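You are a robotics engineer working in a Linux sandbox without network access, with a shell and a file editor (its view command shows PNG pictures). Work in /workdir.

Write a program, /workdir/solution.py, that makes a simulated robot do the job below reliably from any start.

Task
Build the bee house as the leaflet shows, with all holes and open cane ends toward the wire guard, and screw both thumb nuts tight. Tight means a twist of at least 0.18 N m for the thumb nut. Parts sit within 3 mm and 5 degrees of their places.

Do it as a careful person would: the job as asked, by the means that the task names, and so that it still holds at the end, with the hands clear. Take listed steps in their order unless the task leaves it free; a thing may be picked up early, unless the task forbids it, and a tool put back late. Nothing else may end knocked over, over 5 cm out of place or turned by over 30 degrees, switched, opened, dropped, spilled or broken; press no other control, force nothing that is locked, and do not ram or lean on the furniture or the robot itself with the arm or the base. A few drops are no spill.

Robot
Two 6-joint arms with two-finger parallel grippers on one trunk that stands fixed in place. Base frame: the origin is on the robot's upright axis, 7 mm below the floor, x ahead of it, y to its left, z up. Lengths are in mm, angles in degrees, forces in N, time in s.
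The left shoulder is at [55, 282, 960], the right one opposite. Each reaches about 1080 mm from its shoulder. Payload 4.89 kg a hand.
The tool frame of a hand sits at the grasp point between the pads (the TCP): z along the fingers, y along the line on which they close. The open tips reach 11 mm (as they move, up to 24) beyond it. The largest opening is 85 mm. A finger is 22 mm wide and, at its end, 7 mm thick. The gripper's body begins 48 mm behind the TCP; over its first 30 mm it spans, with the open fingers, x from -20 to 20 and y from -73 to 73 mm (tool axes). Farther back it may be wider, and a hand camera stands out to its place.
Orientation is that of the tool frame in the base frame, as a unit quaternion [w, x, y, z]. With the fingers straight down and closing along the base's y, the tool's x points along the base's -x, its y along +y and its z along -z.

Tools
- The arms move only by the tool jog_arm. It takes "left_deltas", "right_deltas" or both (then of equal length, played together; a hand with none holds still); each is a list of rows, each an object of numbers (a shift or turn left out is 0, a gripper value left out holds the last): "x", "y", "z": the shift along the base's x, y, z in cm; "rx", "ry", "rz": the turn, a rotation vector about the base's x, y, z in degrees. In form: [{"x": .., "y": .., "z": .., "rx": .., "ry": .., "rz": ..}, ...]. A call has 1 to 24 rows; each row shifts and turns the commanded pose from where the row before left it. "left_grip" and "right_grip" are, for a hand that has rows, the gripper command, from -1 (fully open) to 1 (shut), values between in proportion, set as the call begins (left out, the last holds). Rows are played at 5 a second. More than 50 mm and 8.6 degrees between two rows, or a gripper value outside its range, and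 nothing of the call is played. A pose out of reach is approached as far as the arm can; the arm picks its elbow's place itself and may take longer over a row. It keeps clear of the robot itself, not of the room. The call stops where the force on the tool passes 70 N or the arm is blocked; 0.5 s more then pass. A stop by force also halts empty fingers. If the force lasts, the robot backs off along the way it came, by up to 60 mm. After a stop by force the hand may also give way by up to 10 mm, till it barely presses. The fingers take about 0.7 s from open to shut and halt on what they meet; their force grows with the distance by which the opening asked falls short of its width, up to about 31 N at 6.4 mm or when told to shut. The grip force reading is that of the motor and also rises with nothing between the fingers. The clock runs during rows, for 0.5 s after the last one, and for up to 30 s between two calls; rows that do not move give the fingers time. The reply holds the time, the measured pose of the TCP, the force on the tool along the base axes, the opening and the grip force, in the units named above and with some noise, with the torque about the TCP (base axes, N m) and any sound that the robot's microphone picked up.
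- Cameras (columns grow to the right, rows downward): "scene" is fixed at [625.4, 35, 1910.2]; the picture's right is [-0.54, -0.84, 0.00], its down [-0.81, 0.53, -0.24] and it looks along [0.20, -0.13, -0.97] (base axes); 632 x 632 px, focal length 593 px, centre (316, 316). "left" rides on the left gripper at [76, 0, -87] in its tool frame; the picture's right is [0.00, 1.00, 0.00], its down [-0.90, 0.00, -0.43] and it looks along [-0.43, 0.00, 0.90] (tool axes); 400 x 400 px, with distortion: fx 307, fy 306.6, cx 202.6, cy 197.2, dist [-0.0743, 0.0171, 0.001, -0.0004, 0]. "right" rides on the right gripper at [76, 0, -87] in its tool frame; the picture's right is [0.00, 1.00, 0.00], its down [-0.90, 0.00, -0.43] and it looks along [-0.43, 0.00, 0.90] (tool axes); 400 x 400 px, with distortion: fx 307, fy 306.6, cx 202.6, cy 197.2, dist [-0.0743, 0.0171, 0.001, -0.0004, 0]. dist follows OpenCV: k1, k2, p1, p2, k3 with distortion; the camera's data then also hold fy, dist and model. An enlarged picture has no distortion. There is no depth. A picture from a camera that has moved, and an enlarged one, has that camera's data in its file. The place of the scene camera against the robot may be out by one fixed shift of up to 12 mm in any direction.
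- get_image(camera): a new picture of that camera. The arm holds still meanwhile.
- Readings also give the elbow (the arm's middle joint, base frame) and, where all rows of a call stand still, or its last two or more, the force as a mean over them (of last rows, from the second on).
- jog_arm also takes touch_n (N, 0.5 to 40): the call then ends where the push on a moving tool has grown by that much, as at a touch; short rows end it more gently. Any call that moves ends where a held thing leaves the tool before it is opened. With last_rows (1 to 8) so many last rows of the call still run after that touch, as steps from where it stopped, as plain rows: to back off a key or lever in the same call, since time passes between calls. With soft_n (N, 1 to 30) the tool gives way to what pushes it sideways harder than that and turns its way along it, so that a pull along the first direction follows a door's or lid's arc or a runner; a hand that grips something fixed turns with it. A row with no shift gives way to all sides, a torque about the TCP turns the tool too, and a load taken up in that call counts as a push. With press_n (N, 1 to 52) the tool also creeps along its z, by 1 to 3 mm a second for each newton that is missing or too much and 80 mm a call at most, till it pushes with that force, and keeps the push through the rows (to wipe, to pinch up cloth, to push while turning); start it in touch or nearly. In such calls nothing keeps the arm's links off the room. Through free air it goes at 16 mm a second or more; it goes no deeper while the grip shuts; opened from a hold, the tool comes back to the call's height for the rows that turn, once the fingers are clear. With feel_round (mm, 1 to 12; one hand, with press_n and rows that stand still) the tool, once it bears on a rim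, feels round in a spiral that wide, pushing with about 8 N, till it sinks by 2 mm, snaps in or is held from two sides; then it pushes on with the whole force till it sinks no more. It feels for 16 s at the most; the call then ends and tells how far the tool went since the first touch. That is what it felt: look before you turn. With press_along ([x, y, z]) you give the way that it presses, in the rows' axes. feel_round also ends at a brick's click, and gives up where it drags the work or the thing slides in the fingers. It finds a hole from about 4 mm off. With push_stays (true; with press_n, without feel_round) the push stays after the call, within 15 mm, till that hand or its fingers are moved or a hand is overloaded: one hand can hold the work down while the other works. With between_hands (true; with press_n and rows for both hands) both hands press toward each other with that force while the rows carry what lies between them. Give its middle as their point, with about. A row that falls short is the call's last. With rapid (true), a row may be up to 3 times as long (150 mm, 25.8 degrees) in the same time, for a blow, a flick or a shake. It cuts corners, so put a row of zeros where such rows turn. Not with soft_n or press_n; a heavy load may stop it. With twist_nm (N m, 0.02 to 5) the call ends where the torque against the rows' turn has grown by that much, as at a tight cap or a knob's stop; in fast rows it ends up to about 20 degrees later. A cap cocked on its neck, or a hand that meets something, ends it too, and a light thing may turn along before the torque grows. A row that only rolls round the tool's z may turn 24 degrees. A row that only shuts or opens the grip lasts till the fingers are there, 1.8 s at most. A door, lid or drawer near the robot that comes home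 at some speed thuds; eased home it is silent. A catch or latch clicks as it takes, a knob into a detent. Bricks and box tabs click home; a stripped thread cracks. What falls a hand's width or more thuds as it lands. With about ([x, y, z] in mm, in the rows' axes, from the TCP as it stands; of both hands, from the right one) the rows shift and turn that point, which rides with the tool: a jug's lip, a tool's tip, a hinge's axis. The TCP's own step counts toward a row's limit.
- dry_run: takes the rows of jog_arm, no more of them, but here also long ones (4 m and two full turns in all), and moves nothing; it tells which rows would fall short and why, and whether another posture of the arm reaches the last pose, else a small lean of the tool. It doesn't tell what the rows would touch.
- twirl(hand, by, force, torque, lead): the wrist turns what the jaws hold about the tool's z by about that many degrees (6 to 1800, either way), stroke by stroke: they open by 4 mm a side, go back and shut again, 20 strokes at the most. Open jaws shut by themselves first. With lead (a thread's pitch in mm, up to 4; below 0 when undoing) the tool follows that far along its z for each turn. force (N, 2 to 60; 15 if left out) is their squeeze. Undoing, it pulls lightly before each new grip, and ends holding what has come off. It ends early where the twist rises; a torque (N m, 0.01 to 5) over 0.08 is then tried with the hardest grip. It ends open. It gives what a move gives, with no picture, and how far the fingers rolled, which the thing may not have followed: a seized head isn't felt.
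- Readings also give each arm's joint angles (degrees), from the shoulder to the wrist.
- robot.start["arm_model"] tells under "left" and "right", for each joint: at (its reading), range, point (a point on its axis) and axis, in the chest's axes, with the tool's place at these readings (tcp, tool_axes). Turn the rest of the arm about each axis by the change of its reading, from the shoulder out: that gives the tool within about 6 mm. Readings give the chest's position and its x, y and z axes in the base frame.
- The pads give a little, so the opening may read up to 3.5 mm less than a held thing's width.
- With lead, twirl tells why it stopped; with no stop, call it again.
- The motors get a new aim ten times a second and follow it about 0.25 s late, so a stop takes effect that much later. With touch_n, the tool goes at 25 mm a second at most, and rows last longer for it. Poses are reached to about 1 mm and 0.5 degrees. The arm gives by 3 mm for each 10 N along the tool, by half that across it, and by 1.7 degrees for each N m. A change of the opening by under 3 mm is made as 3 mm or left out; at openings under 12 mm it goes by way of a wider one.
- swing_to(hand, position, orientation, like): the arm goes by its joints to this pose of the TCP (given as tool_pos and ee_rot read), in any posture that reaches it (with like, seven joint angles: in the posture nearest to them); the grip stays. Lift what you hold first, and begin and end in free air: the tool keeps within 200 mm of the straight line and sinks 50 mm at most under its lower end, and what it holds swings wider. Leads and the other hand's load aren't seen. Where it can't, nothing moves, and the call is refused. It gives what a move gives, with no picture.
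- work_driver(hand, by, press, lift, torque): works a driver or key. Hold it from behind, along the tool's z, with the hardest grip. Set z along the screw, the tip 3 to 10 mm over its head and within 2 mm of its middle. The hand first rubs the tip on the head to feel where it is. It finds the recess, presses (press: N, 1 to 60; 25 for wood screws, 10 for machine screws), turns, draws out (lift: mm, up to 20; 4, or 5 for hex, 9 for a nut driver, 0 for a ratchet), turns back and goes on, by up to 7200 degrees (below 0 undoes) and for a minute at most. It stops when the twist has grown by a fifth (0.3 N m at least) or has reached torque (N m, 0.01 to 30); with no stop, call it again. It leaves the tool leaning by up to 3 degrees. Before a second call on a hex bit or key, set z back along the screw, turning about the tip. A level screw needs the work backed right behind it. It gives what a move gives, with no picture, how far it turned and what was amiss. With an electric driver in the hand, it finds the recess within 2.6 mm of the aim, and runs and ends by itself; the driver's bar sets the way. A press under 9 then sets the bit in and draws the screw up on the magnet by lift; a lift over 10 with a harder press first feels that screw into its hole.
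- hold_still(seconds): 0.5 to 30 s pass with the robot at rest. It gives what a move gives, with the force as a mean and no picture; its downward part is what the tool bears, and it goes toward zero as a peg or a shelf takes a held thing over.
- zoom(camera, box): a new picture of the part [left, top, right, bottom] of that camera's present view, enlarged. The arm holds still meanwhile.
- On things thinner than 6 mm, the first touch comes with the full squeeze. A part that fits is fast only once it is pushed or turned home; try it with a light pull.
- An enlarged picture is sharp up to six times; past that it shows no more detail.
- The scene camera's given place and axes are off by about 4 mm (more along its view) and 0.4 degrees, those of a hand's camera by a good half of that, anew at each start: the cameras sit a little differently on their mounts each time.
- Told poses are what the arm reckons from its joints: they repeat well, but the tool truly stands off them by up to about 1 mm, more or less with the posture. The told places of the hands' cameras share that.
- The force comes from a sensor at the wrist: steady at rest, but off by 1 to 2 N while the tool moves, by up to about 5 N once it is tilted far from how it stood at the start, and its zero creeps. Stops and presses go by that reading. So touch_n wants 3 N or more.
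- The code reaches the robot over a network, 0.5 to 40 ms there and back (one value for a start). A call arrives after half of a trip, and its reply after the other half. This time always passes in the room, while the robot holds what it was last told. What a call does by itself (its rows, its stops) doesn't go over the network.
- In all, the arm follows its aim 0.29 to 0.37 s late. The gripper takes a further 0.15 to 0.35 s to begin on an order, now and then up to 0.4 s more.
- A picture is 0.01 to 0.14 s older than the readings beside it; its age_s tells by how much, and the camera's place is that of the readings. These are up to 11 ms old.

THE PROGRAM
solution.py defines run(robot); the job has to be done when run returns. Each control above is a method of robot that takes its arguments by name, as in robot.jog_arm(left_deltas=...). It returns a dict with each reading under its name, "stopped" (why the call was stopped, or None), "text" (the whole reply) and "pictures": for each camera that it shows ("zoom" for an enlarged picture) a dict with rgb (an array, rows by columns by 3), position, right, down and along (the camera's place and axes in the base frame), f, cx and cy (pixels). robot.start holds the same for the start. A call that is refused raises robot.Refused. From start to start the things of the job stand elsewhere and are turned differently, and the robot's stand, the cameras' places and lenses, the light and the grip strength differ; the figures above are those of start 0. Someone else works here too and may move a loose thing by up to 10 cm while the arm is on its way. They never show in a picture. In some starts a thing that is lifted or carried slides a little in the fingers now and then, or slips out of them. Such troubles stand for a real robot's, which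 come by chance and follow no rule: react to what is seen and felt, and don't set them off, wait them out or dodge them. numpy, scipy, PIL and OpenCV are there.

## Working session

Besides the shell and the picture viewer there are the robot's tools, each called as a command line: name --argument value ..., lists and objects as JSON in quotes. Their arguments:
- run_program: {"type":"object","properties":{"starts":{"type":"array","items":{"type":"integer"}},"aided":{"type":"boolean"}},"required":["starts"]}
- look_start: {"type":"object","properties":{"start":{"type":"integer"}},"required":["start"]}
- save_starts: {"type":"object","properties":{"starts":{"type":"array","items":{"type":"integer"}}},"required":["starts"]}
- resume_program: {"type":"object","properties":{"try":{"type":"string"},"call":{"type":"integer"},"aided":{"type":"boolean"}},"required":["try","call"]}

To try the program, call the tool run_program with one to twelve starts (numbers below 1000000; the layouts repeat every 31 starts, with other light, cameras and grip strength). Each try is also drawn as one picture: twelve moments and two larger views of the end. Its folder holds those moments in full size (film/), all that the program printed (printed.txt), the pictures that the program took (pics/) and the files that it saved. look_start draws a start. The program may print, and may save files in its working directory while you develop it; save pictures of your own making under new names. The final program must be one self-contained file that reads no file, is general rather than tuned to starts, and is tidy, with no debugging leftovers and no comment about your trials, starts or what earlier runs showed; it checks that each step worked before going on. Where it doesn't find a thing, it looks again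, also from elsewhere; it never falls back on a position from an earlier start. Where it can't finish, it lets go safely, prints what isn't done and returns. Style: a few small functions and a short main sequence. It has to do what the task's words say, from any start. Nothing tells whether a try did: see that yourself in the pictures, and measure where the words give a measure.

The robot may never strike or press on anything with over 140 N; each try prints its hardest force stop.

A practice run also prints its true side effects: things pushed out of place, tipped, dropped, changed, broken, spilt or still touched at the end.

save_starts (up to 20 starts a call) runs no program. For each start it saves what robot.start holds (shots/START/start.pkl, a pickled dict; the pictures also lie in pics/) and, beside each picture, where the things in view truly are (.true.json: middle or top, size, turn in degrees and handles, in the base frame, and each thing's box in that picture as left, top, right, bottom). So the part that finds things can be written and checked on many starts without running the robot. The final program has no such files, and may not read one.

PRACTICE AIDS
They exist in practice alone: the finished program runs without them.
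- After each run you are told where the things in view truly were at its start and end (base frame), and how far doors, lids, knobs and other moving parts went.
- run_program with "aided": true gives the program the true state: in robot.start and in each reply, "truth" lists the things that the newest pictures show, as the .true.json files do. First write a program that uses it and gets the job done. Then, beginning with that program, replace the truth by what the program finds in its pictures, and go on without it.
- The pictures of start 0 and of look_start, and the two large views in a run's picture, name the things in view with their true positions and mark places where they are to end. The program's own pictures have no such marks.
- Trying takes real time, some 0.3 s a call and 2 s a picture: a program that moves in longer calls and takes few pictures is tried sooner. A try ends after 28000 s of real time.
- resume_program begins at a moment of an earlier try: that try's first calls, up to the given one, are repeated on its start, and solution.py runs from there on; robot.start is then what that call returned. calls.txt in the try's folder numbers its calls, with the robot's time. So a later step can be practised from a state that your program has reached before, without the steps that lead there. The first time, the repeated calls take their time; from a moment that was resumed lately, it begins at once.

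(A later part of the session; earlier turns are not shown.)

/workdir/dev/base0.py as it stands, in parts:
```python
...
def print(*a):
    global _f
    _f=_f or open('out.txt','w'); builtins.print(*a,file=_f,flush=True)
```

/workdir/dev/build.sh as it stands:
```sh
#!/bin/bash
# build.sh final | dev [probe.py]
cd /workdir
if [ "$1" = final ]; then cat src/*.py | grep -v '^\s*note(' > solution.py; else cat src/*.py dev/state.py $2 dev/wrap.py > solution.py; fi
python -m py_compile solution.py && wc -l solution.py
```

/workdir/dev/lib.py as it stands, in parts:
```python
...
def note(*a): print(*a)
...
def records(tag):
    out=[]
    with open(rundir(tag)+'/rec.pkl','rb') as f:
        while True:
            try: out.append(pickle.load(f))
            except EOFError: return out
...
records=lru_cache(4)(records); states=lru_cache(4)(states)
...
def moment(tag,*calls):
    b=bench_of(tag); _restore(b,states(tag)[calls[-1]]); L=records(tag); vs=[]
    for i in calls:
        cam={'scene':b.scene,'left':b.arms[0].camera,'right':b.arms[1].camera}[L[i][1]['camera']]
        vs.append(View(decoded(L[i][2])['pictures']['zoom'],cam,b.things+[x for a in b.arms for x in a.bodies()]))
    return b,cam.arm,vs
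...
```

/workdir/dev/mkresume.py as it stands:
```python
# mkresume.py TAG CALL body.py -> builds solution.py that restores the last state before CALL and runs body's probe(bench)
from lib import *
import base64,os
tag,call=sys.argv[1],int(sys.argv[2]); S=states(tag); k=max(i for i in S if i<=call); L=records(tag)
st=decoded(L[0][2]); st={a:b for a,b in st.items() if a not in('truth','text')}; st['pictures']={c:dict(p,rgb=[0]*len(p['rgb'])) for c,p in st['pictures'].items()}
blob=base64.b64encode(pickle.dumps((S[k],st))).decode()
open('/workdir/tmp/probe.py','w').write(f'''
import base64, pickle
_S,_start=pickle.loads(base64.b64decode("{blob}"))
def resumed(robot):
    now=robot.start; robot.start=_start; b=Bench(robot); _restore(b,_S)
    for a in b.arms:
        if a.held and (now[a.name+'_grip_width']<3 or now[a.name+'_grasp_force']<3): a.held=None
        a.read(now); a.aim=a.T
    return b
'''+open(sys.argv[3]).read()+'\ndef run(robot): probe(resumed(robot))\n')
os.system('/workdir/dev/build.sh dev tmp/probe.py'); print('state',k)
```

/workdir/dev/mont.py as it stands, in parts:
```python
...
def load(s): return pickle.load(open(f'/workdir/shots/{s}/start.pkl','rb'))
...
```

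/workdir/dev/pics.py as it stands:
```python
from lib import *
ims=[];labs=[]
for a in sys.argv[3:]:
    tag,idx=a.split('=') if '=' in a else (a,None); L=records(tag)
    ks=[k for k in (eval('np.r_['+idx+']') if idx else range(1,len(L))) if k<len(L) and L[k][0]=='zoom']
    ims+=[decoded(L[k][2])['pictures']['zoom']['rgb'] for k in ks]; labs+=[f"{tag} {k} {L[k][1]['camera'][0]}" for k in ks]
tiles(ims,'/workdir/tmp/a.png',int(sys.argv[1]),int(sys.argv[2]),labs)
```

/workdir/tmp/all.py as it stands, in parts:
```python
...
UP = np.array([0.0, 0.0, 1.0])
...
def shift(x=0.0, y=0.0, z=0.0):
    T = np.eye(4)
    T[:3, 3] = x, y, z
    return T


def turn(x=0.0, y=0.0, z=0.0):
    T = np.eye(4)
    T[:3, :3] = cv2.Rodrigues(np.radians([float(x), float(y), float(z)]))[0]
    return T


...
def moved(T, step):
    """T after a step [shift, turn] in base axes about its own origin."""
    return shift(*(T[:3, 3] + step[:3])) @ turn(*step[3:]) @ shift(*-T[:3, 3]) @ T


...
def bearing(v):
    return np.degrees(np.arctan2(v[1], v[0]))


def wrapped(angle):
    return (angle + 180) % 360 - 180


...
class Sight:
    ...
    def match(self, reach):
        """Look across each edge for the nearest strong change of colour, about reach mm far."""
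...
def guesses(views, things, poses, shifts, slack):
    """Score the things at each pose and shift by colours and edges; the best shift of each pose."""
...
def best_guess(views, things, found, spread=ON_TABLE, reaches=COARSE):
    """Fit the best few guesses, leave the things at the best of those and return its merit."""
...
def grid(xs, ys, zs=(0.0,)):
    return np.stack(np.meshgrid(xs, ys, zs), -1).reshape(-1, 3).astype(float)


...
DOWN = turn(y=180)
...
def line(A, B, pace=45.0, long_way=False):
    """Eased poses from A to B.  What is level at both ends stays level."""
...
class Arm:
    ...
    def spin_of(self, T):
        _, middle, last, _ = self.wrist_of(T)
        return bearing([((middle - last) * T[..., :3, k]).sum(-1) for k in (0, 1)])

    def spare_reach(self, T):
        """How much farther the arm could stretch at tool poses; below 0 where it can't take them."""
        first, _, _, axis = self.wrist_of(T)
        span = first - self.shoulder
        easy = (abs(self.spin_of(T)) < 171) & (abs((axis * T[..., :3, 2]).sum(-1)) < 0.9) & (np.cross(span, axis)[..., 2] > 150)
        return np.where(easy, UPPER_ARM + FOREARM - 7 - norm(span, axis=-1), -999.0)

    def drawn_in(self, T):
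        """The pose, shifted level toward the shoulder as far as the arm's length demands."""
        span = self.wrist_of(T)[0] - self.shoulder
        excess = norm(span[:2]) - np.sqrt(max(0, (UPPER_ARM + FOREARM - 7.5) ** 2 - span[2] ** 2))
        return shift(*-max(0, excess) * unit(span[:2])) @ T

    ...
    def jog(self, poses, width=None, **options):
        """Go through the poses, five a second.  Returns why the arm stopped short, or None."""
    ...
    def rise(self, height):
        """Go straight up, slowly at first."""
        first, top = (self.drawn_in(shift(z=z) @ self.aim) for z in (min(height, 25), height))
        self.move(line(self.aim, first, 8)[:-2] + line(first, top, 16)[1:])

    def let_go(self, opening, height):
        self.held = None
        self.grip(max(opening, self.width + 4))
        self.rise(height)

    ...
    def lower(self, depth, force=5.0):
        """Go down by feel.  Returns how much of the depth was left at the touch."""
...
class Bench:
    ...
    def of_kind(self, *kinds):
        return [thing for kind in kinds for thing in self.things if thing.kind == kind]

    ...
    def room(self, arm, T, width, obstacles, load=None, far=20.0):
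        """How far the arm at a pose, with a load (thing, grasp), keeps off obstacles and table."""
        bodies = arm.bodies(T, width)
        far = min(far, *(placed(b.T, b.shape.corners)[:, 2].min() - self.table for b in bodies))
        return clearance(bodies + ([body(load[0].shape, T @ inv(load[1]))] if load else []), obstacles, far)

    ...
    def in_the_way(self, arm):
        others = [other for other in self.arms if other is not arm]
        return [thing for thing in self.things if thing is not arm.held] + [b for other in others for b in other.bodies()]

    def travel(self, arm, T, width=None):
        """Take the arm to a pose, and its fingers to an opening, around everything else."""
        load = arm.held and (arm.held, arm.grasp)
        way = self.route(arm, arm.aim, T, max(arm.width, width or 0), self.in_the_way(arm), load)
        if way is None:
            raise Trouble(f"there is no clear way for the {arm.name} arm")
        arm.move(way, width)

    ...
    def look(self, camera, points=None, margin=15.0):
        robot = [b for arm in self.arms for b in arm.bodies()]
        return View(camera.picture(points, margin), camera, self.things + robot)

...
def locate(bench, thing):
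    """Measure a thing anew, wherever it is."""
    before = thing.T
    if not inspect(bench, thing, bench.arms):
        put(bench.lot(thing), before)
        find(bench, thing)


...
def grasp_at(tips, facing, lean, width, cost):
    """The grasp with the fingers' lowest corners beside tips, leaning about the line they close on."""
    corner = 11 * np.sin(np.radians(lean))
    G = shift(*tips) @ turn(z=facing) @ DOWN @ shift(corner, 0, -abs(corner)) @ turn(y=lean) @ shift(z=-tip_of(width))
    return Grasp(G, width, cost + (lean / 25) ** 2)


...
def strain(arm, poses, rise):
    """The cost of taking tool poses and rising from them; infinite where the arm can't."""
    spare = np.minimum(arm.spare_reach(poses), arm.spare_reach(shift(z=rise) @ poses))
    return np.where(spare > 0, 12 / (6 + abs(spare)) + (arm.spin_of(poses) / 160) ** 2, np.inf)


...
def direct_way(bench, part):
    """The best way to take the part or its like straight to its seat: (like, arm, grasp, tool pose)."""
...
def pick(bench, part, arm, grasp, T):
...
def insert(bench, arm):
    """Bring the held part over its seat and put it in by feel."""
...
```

View /workdir/tmp/a.png

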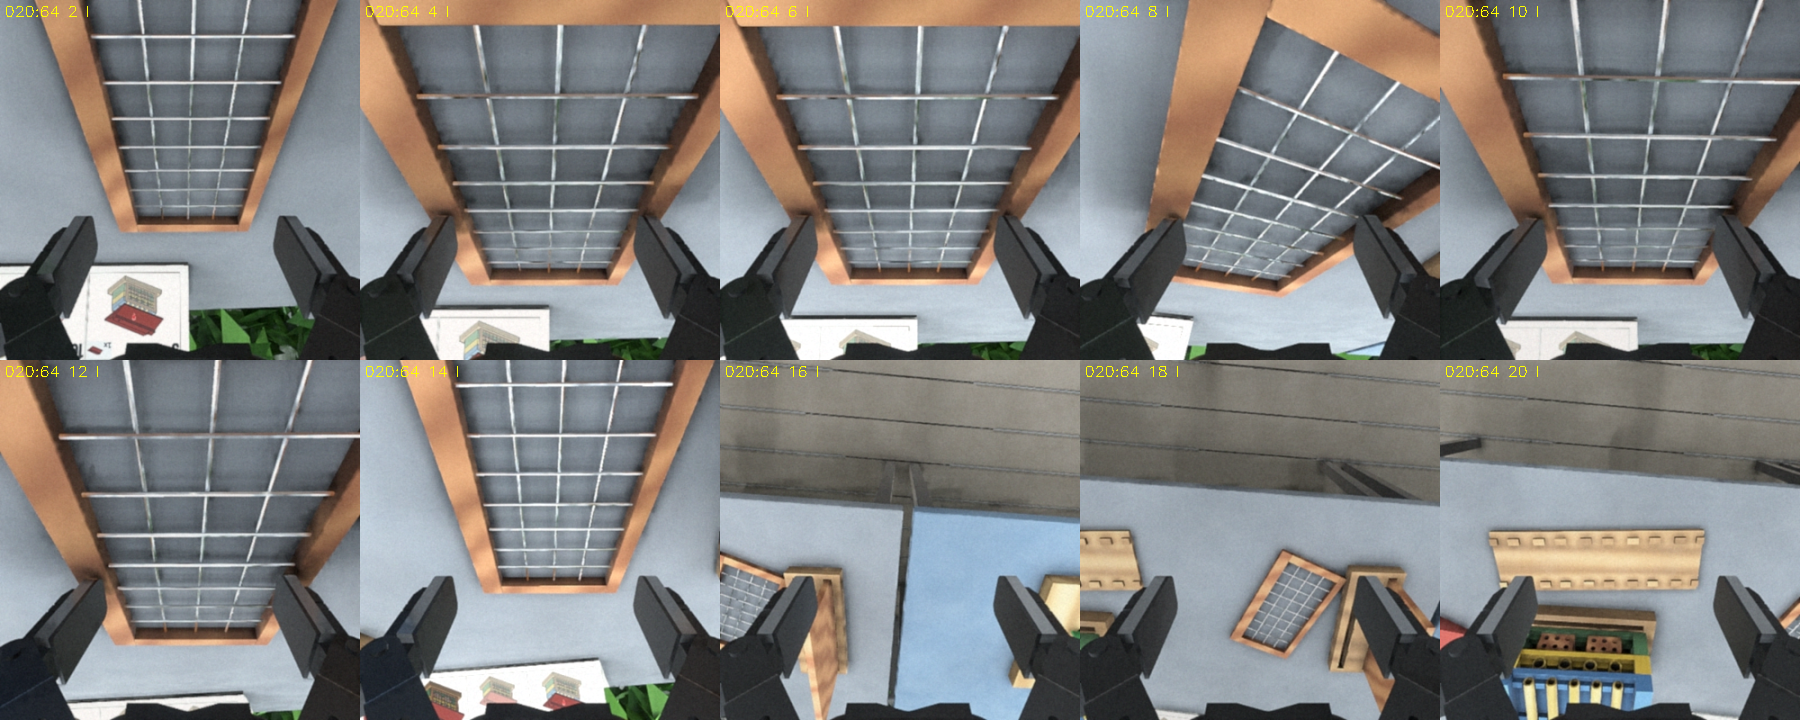

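```bash
cd /workdir/dev; cat > ../tmp/body.py <<E
def probe(b):
    g,p=b.of_kind('panel'); g.T=np.array($(tail -1 ../tmp/o.txt)); g.T[:3,:3]=Rotation.from_matrix(g.T[:3,:3]).as_matrix(); g.holder=None
    arm=b.arms[0]
    def see(g,t,r=40):
        v=b.look(arm.camera); before=g.T
        poses=[shift(*g.middle)@turn(z=y)@shift(*-g.middle)@g.T for y in range(-45,46,3)]
        m=best_guess([v],[g],guesses([v],[g],poses,grid(range(-r,r+1,3),range(-r,r+1,3)),6))
        note(t,round(m,2),g.middle,round(bearing(g.T[:3,0]),1),arm.T[:3,3],arm.force,arm.torque,arm.width)
    def rub(g,yaw,rate,press,r=12):
        T=min([grasp_at(g.middle+4.5*UP,bearing(g.T[:3,0])+f,l,85,0).G for f in (90,270) for l in (0,)],key=lambda T:strain(arm,T,45))
        b.travel(arm,shift(z=30)@T,85); arm.lower(36,5); A=arm.aim
        n=8*max(1,round(abs(yaw)/rate/(6.1*r)))
        poses=[moved(A,np.r_[r*np.sin(k*np.pi/4),r*(np.cos(k*np.pi/4)-1),0,0,0,yaw*k/n]) for k in range(1,n+1)]
        y0=bearing(g.T[:3,0]); s=arm.jog([A]*3+poses,press_n=press,press_along=[0,0,-1]); note('  f',arm.force,arm.torque); arm.aim=arm.T; arm.rise(60)
        g.T=shift(*g.middle)@turn(z=yaw/2)@shift(*-g.middle)@g.T
        see(g,'rub %s'%[yaw,rate,press,r,s]); note('   followed',round(wrapped(bearing(g.T[:3,0])-y0),1))
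    rub(g,12,0.2,15); 
    arm.lower(66,5); arm.jog(line(arm.aim,shift(-20,-50)@arm.aim,10),press_n=6,press_along=[0,0,-1]); arm.aim=arm.T; arm.rise(60); see(g,'drag',70)
    rub(g,40,0.2,15); rub(g,-40,0.4,15); rub(g,-40,0.2,7); rub(g,40,0.4,25)
    locate(b,b.stand); like,arm,grasp,T=direct_way(b,p); pick(b,p,arm,grasp,T)
    spot=shift(670,190,b.table+3)@turn(z=bearing(p.T[:3,0])); spot=moved(spot,np.r_[0,0,0,20,0,0])
    b.travel(arm,spot@arm.grasp); arm.let_go(85,45)
    p.T=shift(670,190,b.table+4.5)@turn(x=90); b.travel(arm,shift(690,135,b.table+120)@DOWN); see(p,'flat')
    rub(p,30,0.2,15); rub(p,-30,0.4,15); rub(p,30,0.2,7); rub(p,-30,0.4,25); rub(p,30,0.1,15)
E
python mkresume.py 019:64 318 ../tmp/body.py
```

```text
1705 solution.py
state 318
```

resume_program --try "019_start64" --call 318

```text
start 64: the program ran to its end; ended at 746 s after 4 calls; force stops 0; side effects: none; picture: runs/021_start64/film.png
truly, at the start (base frame, mm): bee house floor middle [881.0, -168.0, 820.0], turned -95.0 degrees; nest tray middle [834.0, 157.0, 754.0], turned -97.0 degrees; drilled block middle [674.0, -352.0, 749.0], turned 98.0 degrees; drilled block middle [674.0, -459.0, 749.0], turned -70.0 degrees; nest tray middle [977.0, 156.0, 747.0], turned -93.0 degrees; thick bamboo cane middle [718.0, -35.0, 746.0], turned -90.0 degrees; thick bamboo cane middle [718.0, -101.0, 746.0], turned -90.0 degrees; thick bamboo cane middle [718.0, -167.0, 746.0], turned 90.0 degrees; thick bamboo cane middle [719.0, -237.0, 746.0], turned -90.0 degrees; nest tray middle [697.0, 148.0, 744.0], turned -92.0 degrees; thin bamboo cane middle [718.0, -5.0, 744.0], turned -90.0 degrees; thin bamboo cane middle [718.0, -71.0, 744.0], turned 90.0 degrees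; thin bamboo cane middle [718.0, -137.0, 744.0], turned -90.0 degrees; thin bamboo cane middle [719.0, -203.0, 744.0], turned -90.0 degrees; thin bamboo cane middle [719.0, -269.0, 744.0], turned -90.0 degrees; back panel middle [835.0, 370.0, 793.0], turned 5.0 degrees
truly, at the end (base frame, mm): bee house floor middle [881.0, -168.0, 820.0], turned -95.0 degrees; nest tray middle [880.0, -168.0, 778.0], turned -95.0 degrees; drilled block middle [877.0, -204.0, 781.0], turned -94.0 degrees; drilled block middle [883.0, -132.0, 781.0], turned -95.0 degrees; nest tray middle [881.0, -167.0, 815.0], turned -95.0 degrees; nest tray middle [881.0, -168.0, 842.0], turned -95.0 degrees; thin bamboo cane middle [878.0, -196.0, 844.0], turned -95.0 degrees; thin bamboo cane middle [877.0, -226.0, 844.0], turned -95.0 degrees; thin bamboo cane middle [881.0, -167.0, 844.0], turned -95.0 degrees; thin bamboo cane middle [884.0, -139.0, 844.0], turned -95.0 degrees; thin bamboo cane middle [886.0, -110.0, 844.0], turned -95.0 degrees; back panel middle [835.0, 370.0, 793.0], turned 5.0 degrees; wire guard middle [931.0, 198.0, 736.0], turned -1.0 degrees; bee house roof middle [909.0, -489.0, 753.0], turned 144.0 degrees; thumb nut middle [677.0, -590.0, 739.0], turned -151.0 degrees; thumb nut middle [623.0, -577.0, 739.0], turned -63.0 degrees
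rst, top, 16)[1:])
    ~~~~~~~~~^^^^^^^^^^^^^^^^^^^^^^^^^^^^^^^^^^^^^^^^^^^^^^^^^^^^^^^^^^
  File "solution.py", line 769, in move
    raise Trouble(f"the {self.name} arm stopped short ({stop})")
<run_path>.Trouble: the left arm stopped short (None)

real 9 s, cpu 0 s, calls 4
```

```bash
cd /workdir/dev; grep -v -E "lowered|settled" ../runs/021_start64/out.txt | cut -c1-200
```

```text
[3 742s]   f [-4.1 -4.3 17.2] [ 0.06  0.46 -0.02]
[4 746s] Traceback (most recent call last):
  File "solution.py", line 1703, in run
    try: _run(_Rec(robot))
         ~~~~^^^^^^^^^^^^^
  File "solution.py", line 1671, in run
    def run(robot): probe(resumed(robot))
                    ~~~~~^^^^^^^^^^^^^^^^
  File "solution.py", line 1662, in probe
    rub(g,12,0.2,15);
    ~~~^^^^^^^^^^^^^
  File "solution.py", line 1659, in rub
    y0=bearing(g.T[:3,0]); s=arm.jog([A]*3+poses,press_n=press,press_along=[0,0,-1]); note('  f',arm.force,arm.torque); arm.aim=arm.T; arm.rise(60)
                                                                                                                                       ~~~~~~~~^^^^
  File "solution.py", line 777, in rise
    self.move(line(self.aim, first, 8)[:-2] + line(first, top, 16)[1:])
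    ~~~~~~~~~^^^^^^^^^^^^^^^^^^^^^^^^^^^^^^^^^^^^^^^^^^^^^^^^^^^^^^^^^^
  File "solution.py", line 769, in move
    raise Trouble(f"the {self.name} arm stopped short ({stop})")
<run_path>.Trouble: the left arm stopped short (None)
```

```bash
cd /workdir/dev; sed -i 's/arm.aim=arm.T; arm.rise(60)/arm.jog(line(arm.aim,shift(z=60)@arm.aim,12)+[shift(z=60)@arm.aim]); arm.aim=arm.T/' ../tmp/body.py; python mkresume.py 019:64 318 ../tmp/body.py
```

```text
1705 solution.py
state 318
```

resume_program --try "019_start64" --call 318

```text
start 64: the program ran to its end; ended at 824 s after 35 calls; force stops 0; side effects: none; picture: runs/022_start64/film.png
truly, at the start (base frame, mm): bee house floor middle [881.0, -168.0, 820.0], turned -95.0 degrees; nest tray middle [834.0, 157.0, 754.0], turned -97.0 degrees; drilled block middle [674.0, -352.0, 749.0], turned 98.0 degrees; drilled block middle [674.0, -459.0, 749.0], turned -70.0 degrees; nest tray middle [977.0, 156.0, 747.0], turned -93.0 degrees; thick bamboo cane middle [718.0, -35.0, 746.0], turned -90.0 degrees; thick bamboo cane middle [718.0, -101.0, 746.0], turned -90.0 degrees; thick bamboo cane middle [718.0, -167.0, 746.0], turned 90.0 degrees; thick bamboo cane middle [719.0, -237.0, 746.0], turned -90.0 degrees; nest tray middle [697.0, 148.0, 744.0], turned -92.0 degrees; thin bamboo cane middle [718.0, -5.0, 744.0], turned -90.0 degrees; thin bamboo cane middle [718.0, -71.0, 744.0], turned 90.0 degrees; thin bamboo cane middle [718.0, -137.0, 744.0], turned -90.0 degrees; thin bamboo cane middle [719.0, -203.0, 744.0], turned -90.0 degrees; thin bamboo cane middle [719.0, -269.0, 744.0], turned -90.0 degrees; back panel middle [835.0, 370.0, 793.0], turned 5.0 degrees
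truly, at the end (base frame, mm): bee house floor middle [881.0, -168.0, 820.0], turned -95.0 degrees; nest tray middle [880.0, -168.0, 778.0], turned -95.0 degrees; drilled block middle [877.0, -204.0, 781.0], turned -94.0 degrees; drilled block middle [883.0, -132.0, 781.0], turned -95.0 degrees; nest tray middle [881.0, -167.0, 815.0], turned -95.0 degrees; nest tray middle [881.0, -168.0, 842.0], turned -95.0 degrees; thin bamboo cane middle [878.0, -196.0, 844.0], turned -95.0 degrees; thin bamboo cane middle [877.0, -226.0, 844.0], turned -95.0 degrees; thin bamboo cane middle [881.0, -167.0, 844.0], turned -95.0 degrees; thin bamboo cane middle [884.0, -139.0, 844.0], turned -95.0 degrees; thin bamboo cane middle [886.0, -110.0, 844.0], turned -95.0 degrees; back panel middle [835.0, 370.0, 793.0], turned 5.0 degrees; wire guard middle [914.0, 143.0, 736.0], turned -4.0 degrees; bee house roof middle [909.0, -489.0, 753.0], turned 144.0 degrees; thumb nut middle [677.0, -590.0, 739.0], turned -151.0 degrees; thumb nut middle [623.0, -577.0, 739.0], turned -63.0 degrees
             ~~~~~^^^^^^^^^^^^^^^^
  File "solution.py", line 1665, in probe
    locate(b,b.stand); like,arm,grasp,T=direct_way(b,p); pick(b,p,arm,grasp,T)
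                       ^^^^^^^^^^^^^^^^
TypeError: cannot unpack non-iterable NoneType object

real 68 s, cpu 4 s, calls 35
```

```bash
cd /workdir/dev; grep -v -E "lowered|settled" ../runs/022_start64/out.txt | cut -c1-160
```

```text
[3 742s]   f [-5.4 -4.4 17.7] [ 0.03  0.45 -0.05]
[5 745s] rub [12, 0.2, 15, 12, None] 0.82 [931.52 199.05 736.19] 179.4 [932.4 198.9 797.2] [ 1.3  0.1 -1. ] [-0.02  0.17 -0.01] 85.1
[5 745s]    followed 11.7
[9 754s] drag 0.85 [912.88 151.29 736.19] 179.4 [912.  148.5 804.5] [ 1.2 -0.5 -1.3] [ 0.05  0.18 -0.01] 85.1
[14 772s]   f [-4.8 -3.  17.3] [-0.05  0.21 -0.16]
[16 775s] rub [40, 0.2, 15, 12, None] 0.65 [914.17 149.2  736.19] -142.0 [913.4 151.4 797. ] [ 1.2  0.1 -0.6] [-0.02  0.14 -0.02] 85.1
[16 775s]    followed 38.6
[19 784s]   f [-3.3 -2.2 15.2] [0.03 0.27 0.29]
[21 786s] rub [-40, 0.4, 15, 12, None] 0.8 [914.22 149.07 736.2 ] -178.6 [913.7 149.8 797.6] [ 0.7  0.3 -0.5] [-0.06  0.08 -0.01] 85.1
[21 786s]    followed -36.5
[25 799s]   f [-2.9 -2.1  8.9] [0.06 0.14 0.1 ]
[27 802s] rub [-40, 0.2, 7, 12, None] 0.56 [913.56 148.25 736.2 ] 142.4 [914.1 148.7 803.2] [ 1.2  0.3 -0.8] [-0.06  0.15 -0.01] 85.1
[27 802s]    followed -39.0
[31 816s]   f [-7.1 -2.5 27.3] [-0.03  0.33 -0.45]
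[33 819s] rub [40, 0.4, 25, 12, None] 0.82 [913.81 142.96 736.2 ] 175.8 [913.6 148.7 790.2] [ 1.3  0.2 -0.8] [-0.05  0.15  0.  ] 85.1
[33 819s]    followed 33.4
[35 824s] either [0.84 0.42]
[35 824s] inspect panel stand left 0.84 [837.01 348.35   0.    -0.     0.     5.15]
[35 824s] Traceback (most recent call last):
  File "solution.py", line 1703, in run
    try: _run(_Rec(robot))
         ~~~~^^^^^^^^^^^^^
  File "solution.py", line 1671, in run
    def run(robot): probe(resumed(robot))
                    ~~~~~^^^^^^^^^^^^^^^^
  File "solution.py", line 1665, in probe
    locate(b,b.stand); like,arm,grasp,T=direct_way(b,p); pick(b,p,arm,grasp,T)
                       ^^^^^^^^^^^^^^^^
TypeError: cannot unpack non-iterable NoneType object
```

```bash
cd /workdir/dev; grep -h -E "direct (wire|back)|relay" ../runs/019_*/out.txt | cut -d' ' -f3- | awk '{$1=$1};1' | cut -c1-70 | sort | awk '{printf "%s; ",$0}' | cut -c1-2500; echo; awk -F'[][ ]' '$2>=277 && $2<=312' ../runs/019_start75/out.txt | grep -v -E "settled|lowered" | cut -c1-140; cat > ../tmp/t1.py <<'E'
import sys; sys.path.insert(0,"/workdir/dev"); from lib import *
L=records('019:70')
for i in (483,485,486,487):
    n,k,r=L[i]; print(i,len(k['right_deltas']),np.sum([list(x.values()) for x in k['right_deltas']],0),r['right_tool_pos'],r['right_joint angles'],r['right_ft_force'],[l for l in r['text'].split('\n') if not l.startswith(('left','right_','chest','time'))])
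E
python ../tmp/t1.py; python pics.py 5 380 019:75=283:304
```

```text
direct back panel left 10.2 [-60.02 0. 127.95 0. -48. 0. ]; direct back panel left 10.2 [-60.02 0. 127.95 0. -48. 0. ]; direct back panel left 10.3 [-60.02 0. 127.95 0. -48. 0. ]; direct back panel left 10.3 [-60.02 0. 127.95 0. -48. 0. ]; direct back panel left 10.5 [-60.02 0. 127.95 0. -48. 0. ]; direct back panel left 10.5 [-60.02 0. 127.95 0. -48. 0. ]; direct back panel left 10.5 [-60.02 0. 127.95 0. -48. 0. ]; direct back panel left 10.5 [-60.02 0. 127.95 0. -48. 0. ]; direct back panel left 10.6 [-60.02 0. 127.95 0. -48. 0. ]; direct back panel left 10.8 [-60.02 0. 127.95 0. -48. 0. ]; direct back panel left 2.1 [ 2.8 -0. 129.63 18.82 -0. 179.01]; direct back panel left 2.9 [ 5.48 -0. 130.24 37.42 -0. 176.07]; direct back panel left 4.1 [ 7.92 -0. 129.67 55.62 -0. 171.19]; direct back panel left 4.1 [ 7.92 -0. 129.67 55.62 -0. 171.19]; direct back panel left 4.1 [ 7.92 -0. 129.67 55.62 -0. 171.19]; direct back panel left 4.1 [ 7.92 -0. 129.67 55.62 -0. 171.19]; direct back panel left 4.1 [ 7.92 -0. 129.67 55.62 -0. 171.19]; direct back panel left 4.1 [ 7.92 -0. 129.67 55.62 -0. 171.19]; direct back panel left 6.0 [-10.02 0. 127.95 0. -48. 0. ]; direct back panel left 6.2 [-10.02 0. 127.95 0. -48. 0. ]; direct back panel right 10.6 [ 60.02 0. 127.95 0. 48. 0. ]; direct back panel right 2.7 [ 5.48 -0. 130.24 37.42 -0. 176.07]; direct back panel right 5.0 [ 7.92 0. 129.67 0. 36. 0. ]; direct back panel right 5.2 [ 7.92 0. 129.67 0. 36. 0. ]; direct back panel right 5.3 [ 7.92 -0. 129.67 55.62 -0. 171.19]; direct back panel right 5.4 [ 7.92 -0. 129.67 55.62 -0. 171.19]; direct wire guard left 1.9 [ 2.8 -0. 129.63 18.82 -0. 179.01]; direct wire guard left 2.0 [ 2.8 -0. 129.63 18.82 -0. 179.01]; direct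 wire guard left 2.2 [ 2.8 -0. 129.63 18.82 -0. 179.01]; direct wire guard left 2.7 [ -2.8 0. 129.63 0. -12. 0. ]; direct wire guard left 2.8 [ -5.48 0. 130.24 0. -24. 0. ]; direct wire guard left 2.9 [ -5.48 0. 130.24 0. -24. 0. ]; direct wire guard left 2.9 [ -5.48 0. 130.24 0. -24. 0. ]; direct wire guard left 3.0 [ -5.48 0. 130.24 0. -24. 0. ]; direct wire guard left 4.3 [ -7.92 0. 129.67 0. -36. 0. ]; direct wire guard left 5.7 [-10.02 0. 127.95 0. -48. 0. ]; direct wire guard left 7.0 [-10.02 0. 127.95 0. -48. 0. ]; relay back panel ['left', 'right'] 2.9 [ 800. -210. 745.93 0. 0. 160. ; relay back panel ['left', 'right'] 6.2 [ 770. 120. 734.51 -0. -0. -167; relay blue tray ['left', 'right'] 1.9 [740. 150. 745.06 0. 0. 6. ]; relay drilled block ['right'

[277 643s] TROUBLE thin cane something slipped out of the right hand [ 735.08 -229.28  898.98]
[281 652s] inspect floor right 0.82 [ 891.84 -197.89   -0.21   -0.09   -0.04  -94.52]
[284 661s] FIND thin cane scene False 0.3 [ 735.08 -229.28  898.98] [ 571.35 -374.43  741.01]
[284 661s] FIND thin cane scene True 0.63 [ 735.08 -229.28  898.98] [ 735.22 -204.74  748.35]
[288 677s] either [0.7  0.57]
[288 677s] inspect thin cane right 0.7 [ 733.75 -206.49   15.93   -2.69    4.37 -132.66]
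[288 677s] seated? thin cane [  50.04 -156.93  -96.46   -4.06    0.88  -38.19]
[288 677s] direct thin cane right 0.9 [-0.   -2.8  21.36  9.42 -9.42 89.64]
[290 689s] confirm thin cane 0.88 [ 0.44 -0.34 -0.62  0.03  0.03 -0.02]
[293 695s] gripped 12.8 [-0.3  0.4  0.4] [-0.07 -0.04  0.01]
[297 702s] recheck thin cane 0.69 0.69 [-0.01  0.58 -0.63  0.4   0.01 -0.01]
[297 702s] confirm floor 0.79 [-0.23 -0.49 -0.06  0.06 -0.01 -0.  ]
[303 712s] recheck thin cane 0.82 0.81 [-0.02  0.09 -0.33 -0.04 -0.    0.04]
[303 712s] seated? thin cane [-0.58  0.38 -0.02 -0.    0.    0.08]
[303 712s] seated? thin cane [ -21.16 -151.99  -99.84    0.03    0.06   -2.16]
[303 712s] direct thin cane right 0.4 [-0.   -0.   19.61  0.    0.   90.  ]
[305 717s] confirm thin cane 0.89 [ 0.57  2.7  -0.46  0.    0.03  0.16]
[308 723s] gripped 12.8 [ 0.1 -0.1  0.5] [-0.02  0.04  0.  ]
[312 730s] recheck thin cane 0.83 0.85 [ 0.01  0.29 -0.53  0.36 -0.05 -0.01]
[312 730s] confirm floor 0.82 [ 0.25  0.33  0.31  0.01  0.01 -0.  ]
483 24 [-12.4    4.96  10.96 -25.51 -33.24  74.98] [814.7, -204.3, 946.2] [6.9, 35.1, 0.0, 80.3, 135.4, 92.4, 6.2] [0.3, 0.0, 1.6] ["right joints allow a turn about the tool's z of: [160.0, -180.0]"]
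485 19 [ 10.56  -0.46 -13.     0.5   -2.88  40.03] [922.2, -211.5, 845.7] [0.1, 54.6, 0.0, 61.5, 133.8, 72.4, -37.1] [-1.2, -6.8, 50.8] ["right joints allow a turn about the tool's z of: [210.0, -130.0]"]
486 1 [0. 0. 0. 0. 0. 0.] [923.7, -213.0, 844.8] [0.0, 54.7, 0.0, 61.3, 133.8, 72.6, -36.9] [5.6, -10.3, 48.1] ["right joints allow a turn about the tool's z of: [210.0, -130.0]"]
487 12 [0.  0.  4.5 0.  0.  0. ] [920.7, -208.2, 860.8] [1.4, 53.0, 0.0, 61.9, 133.6, 76.3, -36.5] [-0.7, 0.7, 1.5] ["right joints allow a turn about the tool's z of: [210.0, -130.0]"]
```

View /workdir/tmp/a.png

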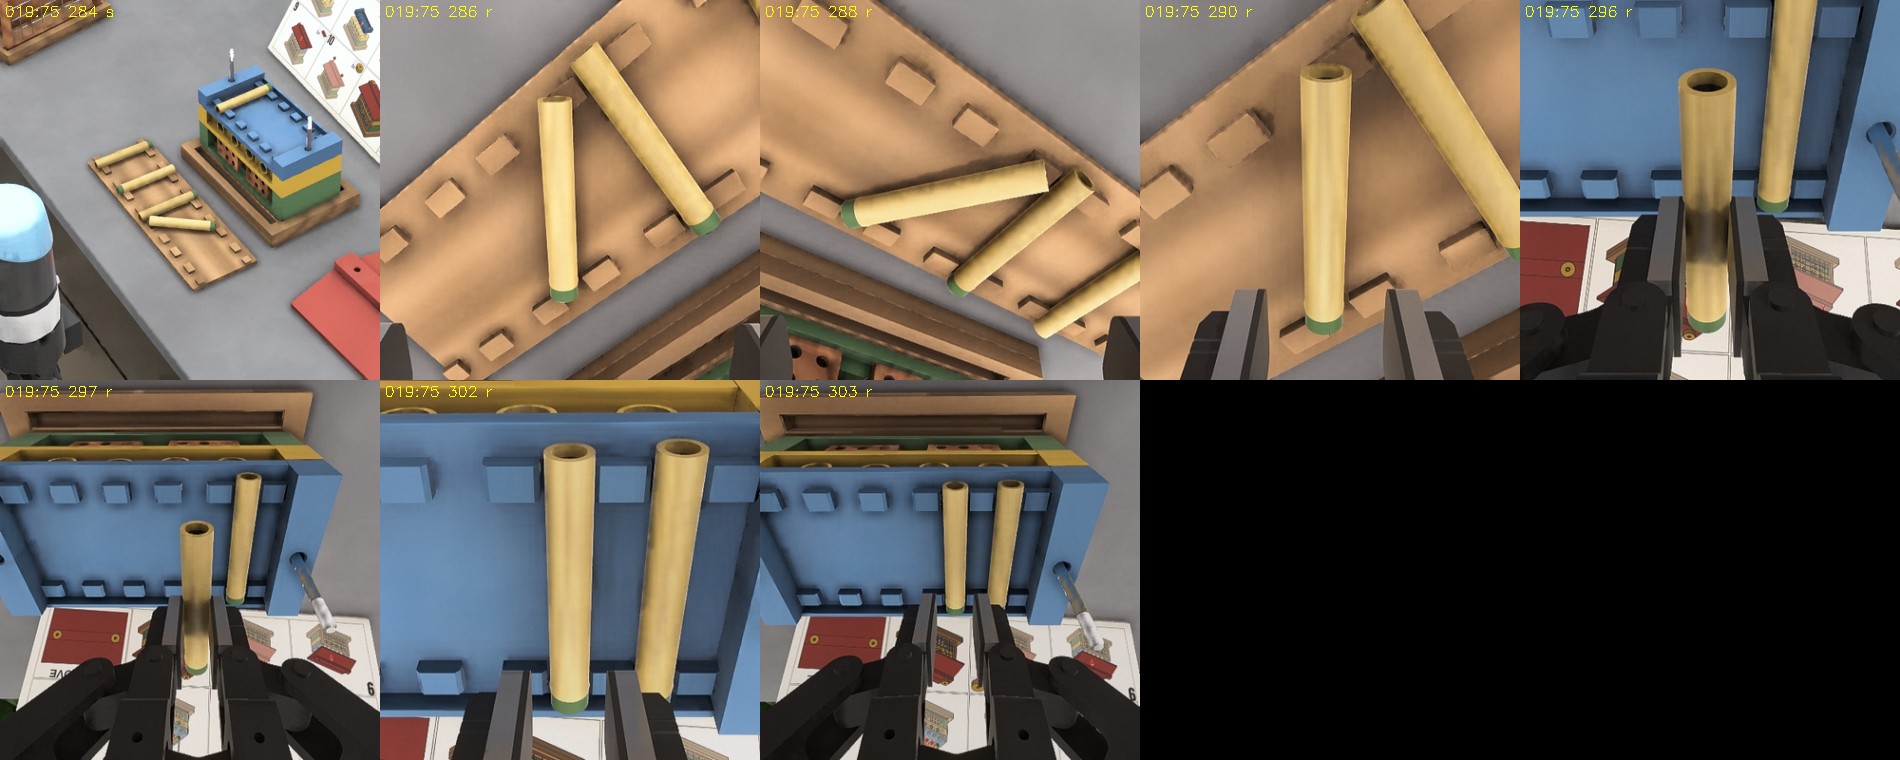

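```bash
cd /workdir/dev; cat > ../tmp/t1.py <<'E'
import sys; sys.path.insert(0,"/workdir/dev"); from lib import *
S=[0,1,3,5,8,13,21,78,104,111,125,500003]
tiles([load(s)['pictures']['scene']['rgb'] for s in S],'/workdir/tmp/a.png',6,280,[str(s) for s in S])
E
python ../tmp/t1.py; awk -F'[][ ]' '$2>=144 && $2<=175' ../runs/019_start77/out.txt | grep -v -E "settled|lowered" | cut -c1-140; cat ../tmp/study2.py
```

```text
[149 386s] recheck drilled block 0.84 0.84 [ 0.   -0.12 -0.14 -0.01 -0.    0.  ]
[149 386s] seated? drilled block [-0.07  0.13 -0.03  0.    0.    0.13]
[149 386s] seated? yellow tray [-124.   -208.14  -67.07   -0.16    0.14   86.51]
[149 386s] direct yellow tray left 1.7 [ 91.   -17.39  36.62  18.82 -18.82  88.56]
[149 386s] TROUBLE yellow tray there is no clear way for the right arm [951.47 272.19 760.93]
[151 391s] TROUBLE yellow tray there is no clear way for the right arm [951.47 272.19 760.93]
[158 414s] inspect floor left 0.78 [ 898.11   35.35   -0.23    0.05   -0.28 -161.83]
[161 422s] FIND yellow tray scene False 0.9 [951.47 272.19 745.93] [951.24 272.44 745.93]
[166 434s] either [0.88 0.82]
[166 434s] inspect yellow tray left 0.88 [950.87 272.19   0.57   0.    -0.13 -75.74]
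[166 434s] seated? yellow tray [-123.97 -208.58  -66.49   -0.03    0.13   86.1 ]
[166 434s] direct yellow tray left 1.7 [ 91.   -17.39  36.62  18.82 -18.82  88.56]
[168 449s] confirm yellow tray 0.75 [0.15 0.05 0.06 0.02 0.05 0.02]
[171 455s] gripped 22.0 [0.6 0.5 1. ] [-0.15  0.1   0.03]
import sys; sys.path.insert(0,'dev')
import lib
from lib import *
lib.note=lambda *a:None
for s in eval(sys.argv[1]):
    b=layout(s); t0=time.time(); out=[]
    try: step,F,arm,g,T=floor_way(b)
    except Trouble as e: print(s,e); continue
    b.floor.T=F; t2=time.time()-t0
    for p in b.parts:
        tag=''
        for _ in range(3):
            w=direct_way(b,p)
            if w or p.T[2,3]<1: break
            r=relay_way(b,p,holds(b,p,grasps_of(p)))
            if r: p.T,p.holder=r[2],None; tag+=r[0].name[0]+'>'
            elif p.kind=='roof':
                try: st,a,g,T=hook_way(b,p); p.T=moved(p.T,st); tag+='h%d@%d>'%(norm(st),round(np.degrees(np.arccos(-g.G[2,2].clip(-1,1)))))
                except Trouble: break
        if w:
            like,arm,g,T=w; like.T,like.holder=p.T,p.holder
            out.append(tag+arm.name[0].upper()+'%d'%round(np.degrees(np.arccos(-g.G[2,2].clip(-1,1)))))
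        else: out.append(tag+('XXX' if p.T[2,3]>1 else '?'))
        p.T,p.holder=b.floor.T@p.seat,b.floor
    print('%2d'%s,'%3d %3d %3d |'%tuple(step[[0,1,5]]),' '.join(out),'%.0f %.0fs'%(t2,time.time()-t0),flush=True)
```

View /workdir/tmp/a.png

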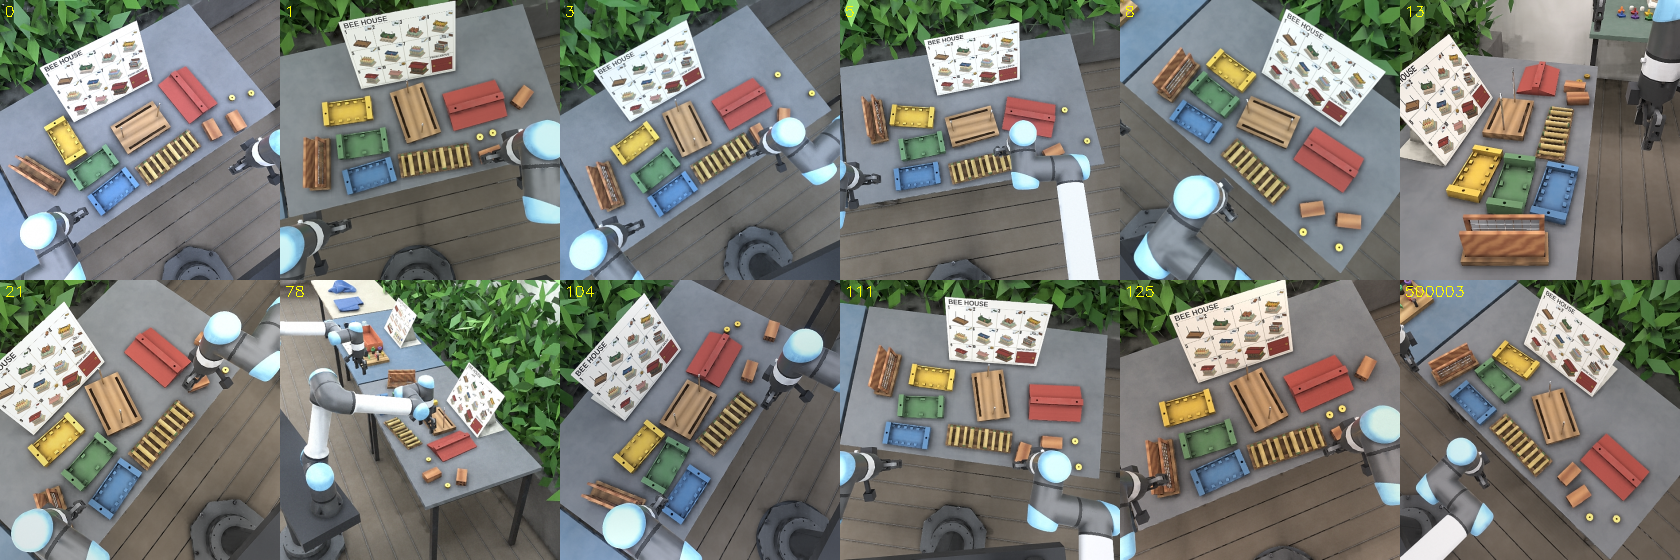

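```bash
cd /workdir/dev; cat > ../tmp/t1.py <<'E'
import sys,re,collections; sys.path.insert(0,"/workdir/dev"); from lib import *
D=collections.defaultdict(list)
for f in glob.glob('/workdir/runs/019_*/out.txt'):
    e=None
    for l in open(f):
        m=re.match(r'\[(\d+) \d+s\] either \[([\d.]+) +([\d.]+)',l)
        if m: e=abs(float(m[2])-float(m[3]))
        m=re.match(r'\[(\d+) \d+s\] (inspect|confirm) ([a-z ]+?)(?: left| right)? (\d\.\d+)',l)
        if m and int(m[1])<520:
            D[m[2],m[3].split()[-1]].append(float(m[4]))
            if e is not None: D['either',m[3].split()[-1]].append(round(e,2)); e=None
for k,v in sorted(D.items()): print(k,len(v),sorted(v)[:9],np.median(v))
b,arm,vs=moment('019:77',149); A=arm.aim; B=arm.home; obs=b.in_the_way(arm)
print(vec(A),arm.spin_of(A),arm.spin_of(B),[b.room(arm,T,arm.width,obs,None,16) for T in (A,B)],arm.spare_reach(A))
for lift in range(0,330,60):
    top=arm.drawn_in(shift(z=lift)@A); print(lift,top[:3,3],[b.room(arm,arm.drawn_in(T),arm.width,obs,None,16) for T in line(A,top,20)][:6],min(arm.spare_reach(np.array([arm.drawn_in(T) for T in line(top,shift(z=top[2,3]-B[2,3])@B,20)]))))
E
python ../tmp/t1.py | sed 's/np.float..//g' | cut -c1-200
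```

```text
('confirm', 'block') 28 [0.75, 0.78, 0.83, 0.83, 0.84, 0.85, 0.85, 0.86, 0.86] 0.87
('confirm', 'cane') 118 [0.7, 0.77, 0.77, 0.78, 0.79, 0.8, 0.8, 0.8, 0.81] 0.88
('confirm', 'floor') 213 [0.0, 0.51, 0.57, 0.6, 0.6, 0.6, 0.62, 0.62, 0.63] 0.75
('confirm', 'guard') 11 [0.88, 0.88, 0.89, 0.89, 0.89, 0.89, 0.9, 0.9, 0.9] 0.89
('confirm', 'nut') 19 [0.67, 0.72, 0.73, 0.74, 0.74, 0.75, 0.75, 0.75, 0.75] 0.76
('confirm', 'panel') 19 [0.04, 0.24, 0.28, 0.33, 0.36, 0.42, 0.7, 0.8, 0.81] 0.88
('confirm', 'roof') 12 [0.79, 0.81, 0.88, 0.9, 0.91, 0.91, 0.92, 0.93, 0.93] 0.915
('confirm', 'tray') 42 [0.01, 0.03, 0.11, 0.72, 0.73, 0.73, 0.74, 0.74, 0.74] 0.84
('either', 'block') 26 [0.14, 0.15, 0.16, 0.16, 0.16, 0.17, 0.17, 0.19, 0.19] 0.245
('either', 'cane') 10 [0.13, 0.16, 0.17, 0.18, 0.19, 0.19, 0.21, 0.22, 0.25] 0.19
('either', 'stand') 12 [0.24, 0.25, 0.26, 0.28, 0.3, 0.31, 0.31, 0.33, 0.33] 0.31
('either', 'tray') 60 [0.06, 0.09, 0.09, 0.09, 0.11, 0.11, 0.12, 0.12, 0.12] 0.17
('inspect', 'block') 26 [0.81, 0.82, 0.83, 0.85, 0.86, 0.87, 0.87, 0.87, 0.87] 0.88
('inspect', 'cane') 10 [0.64, 0.66, 0.66, 0.69, 0.69, 0.7, 0.7, 0.71, 0.74] 0.695
('inspect', 'floor') 62 [0.71, 0.72, 0.74, 0.74, 0.74, 0.75, 0.76, 0.77, 0.77] 0.845
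('inspect', 'guard') 10 [0.13, 0.15, 0.24, 0.25, 0.35, 0.46, 0.47, 0.56, 0.56] 0.405
('inspect', 'nut') 33 [0.68, 0.72, 0.76, 0.77, 0.77, 0.77, 0.78, 0.78, 0.78] 0.8
('inspect', 'panel') 18 [0.24, 0.26, 0.28, 0.32, 0.33, 0.35, 0.35, 0.36, 0.38] 0.39
('inspect', 'rack') 12 [0.5, 0.54, 0.66, 0.67, 0.67, 0.68, 0.68, 0.68, 0.69] 0.68
('inspect', 'roof') 19 [0.93, 0.94, 0.94, 0.94, 0.95, 0.95, 0.95, 0.95, 0.95] 0.95
('inspect', 'stand') 12 [0.82, 0.84, 0.87, 0.88, 0.89, 0.89, 0.9, 0.9, 0.91] 0.895
('inspect', 'tray') 60 [0.75, 0.76, 0.77, 0.78, 0.79, 0.79, 0.79, 0.8, 0.8] 0.83
[ 865.4    19.    855.1  -124.72   90.32   40.29] 98.59687852337987 31.01084449114553 [(5.0473795), 16] 10.903391724461926
0 [865.4  19.  855.1] [(5.0473795), (5.0473795), (5.0473795), (5.0473795), (5.0473795)] 18.43440920049943
60 [865.4  19.  915.1] [(4.792614), (5.1201935), (5.0885525), (5.0569134), (6.559456), (10.380676)] 8.657585328084565
120 [851.87  16.33 975.1 ] [(4.2144394), (4.4418993), (3.8364217), (4.3445683), (3.8343048), (2.3265457)] 7.945576680928298
180 [ 832.73   12.55 1035.1 ] [(4.215277), (4.014139), (2.8764458), (1.6600685), (-1.137619), (-0.033203125)] 7.8389251815031
240 [ 808.3     7.72 1095.1 ] [(4.0852966), (3.4459991), (2.4124985), (-1.5162964), (-1.9838104), (-2.1879272)] 7.638403940787953
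300 [ 778.01    1.74 1155.1 ] [(3.9645748), (3.0435982), (0.26465988), (-2.481472), (-2.1082306), (-1.4521637)] 7.334172377607615
```

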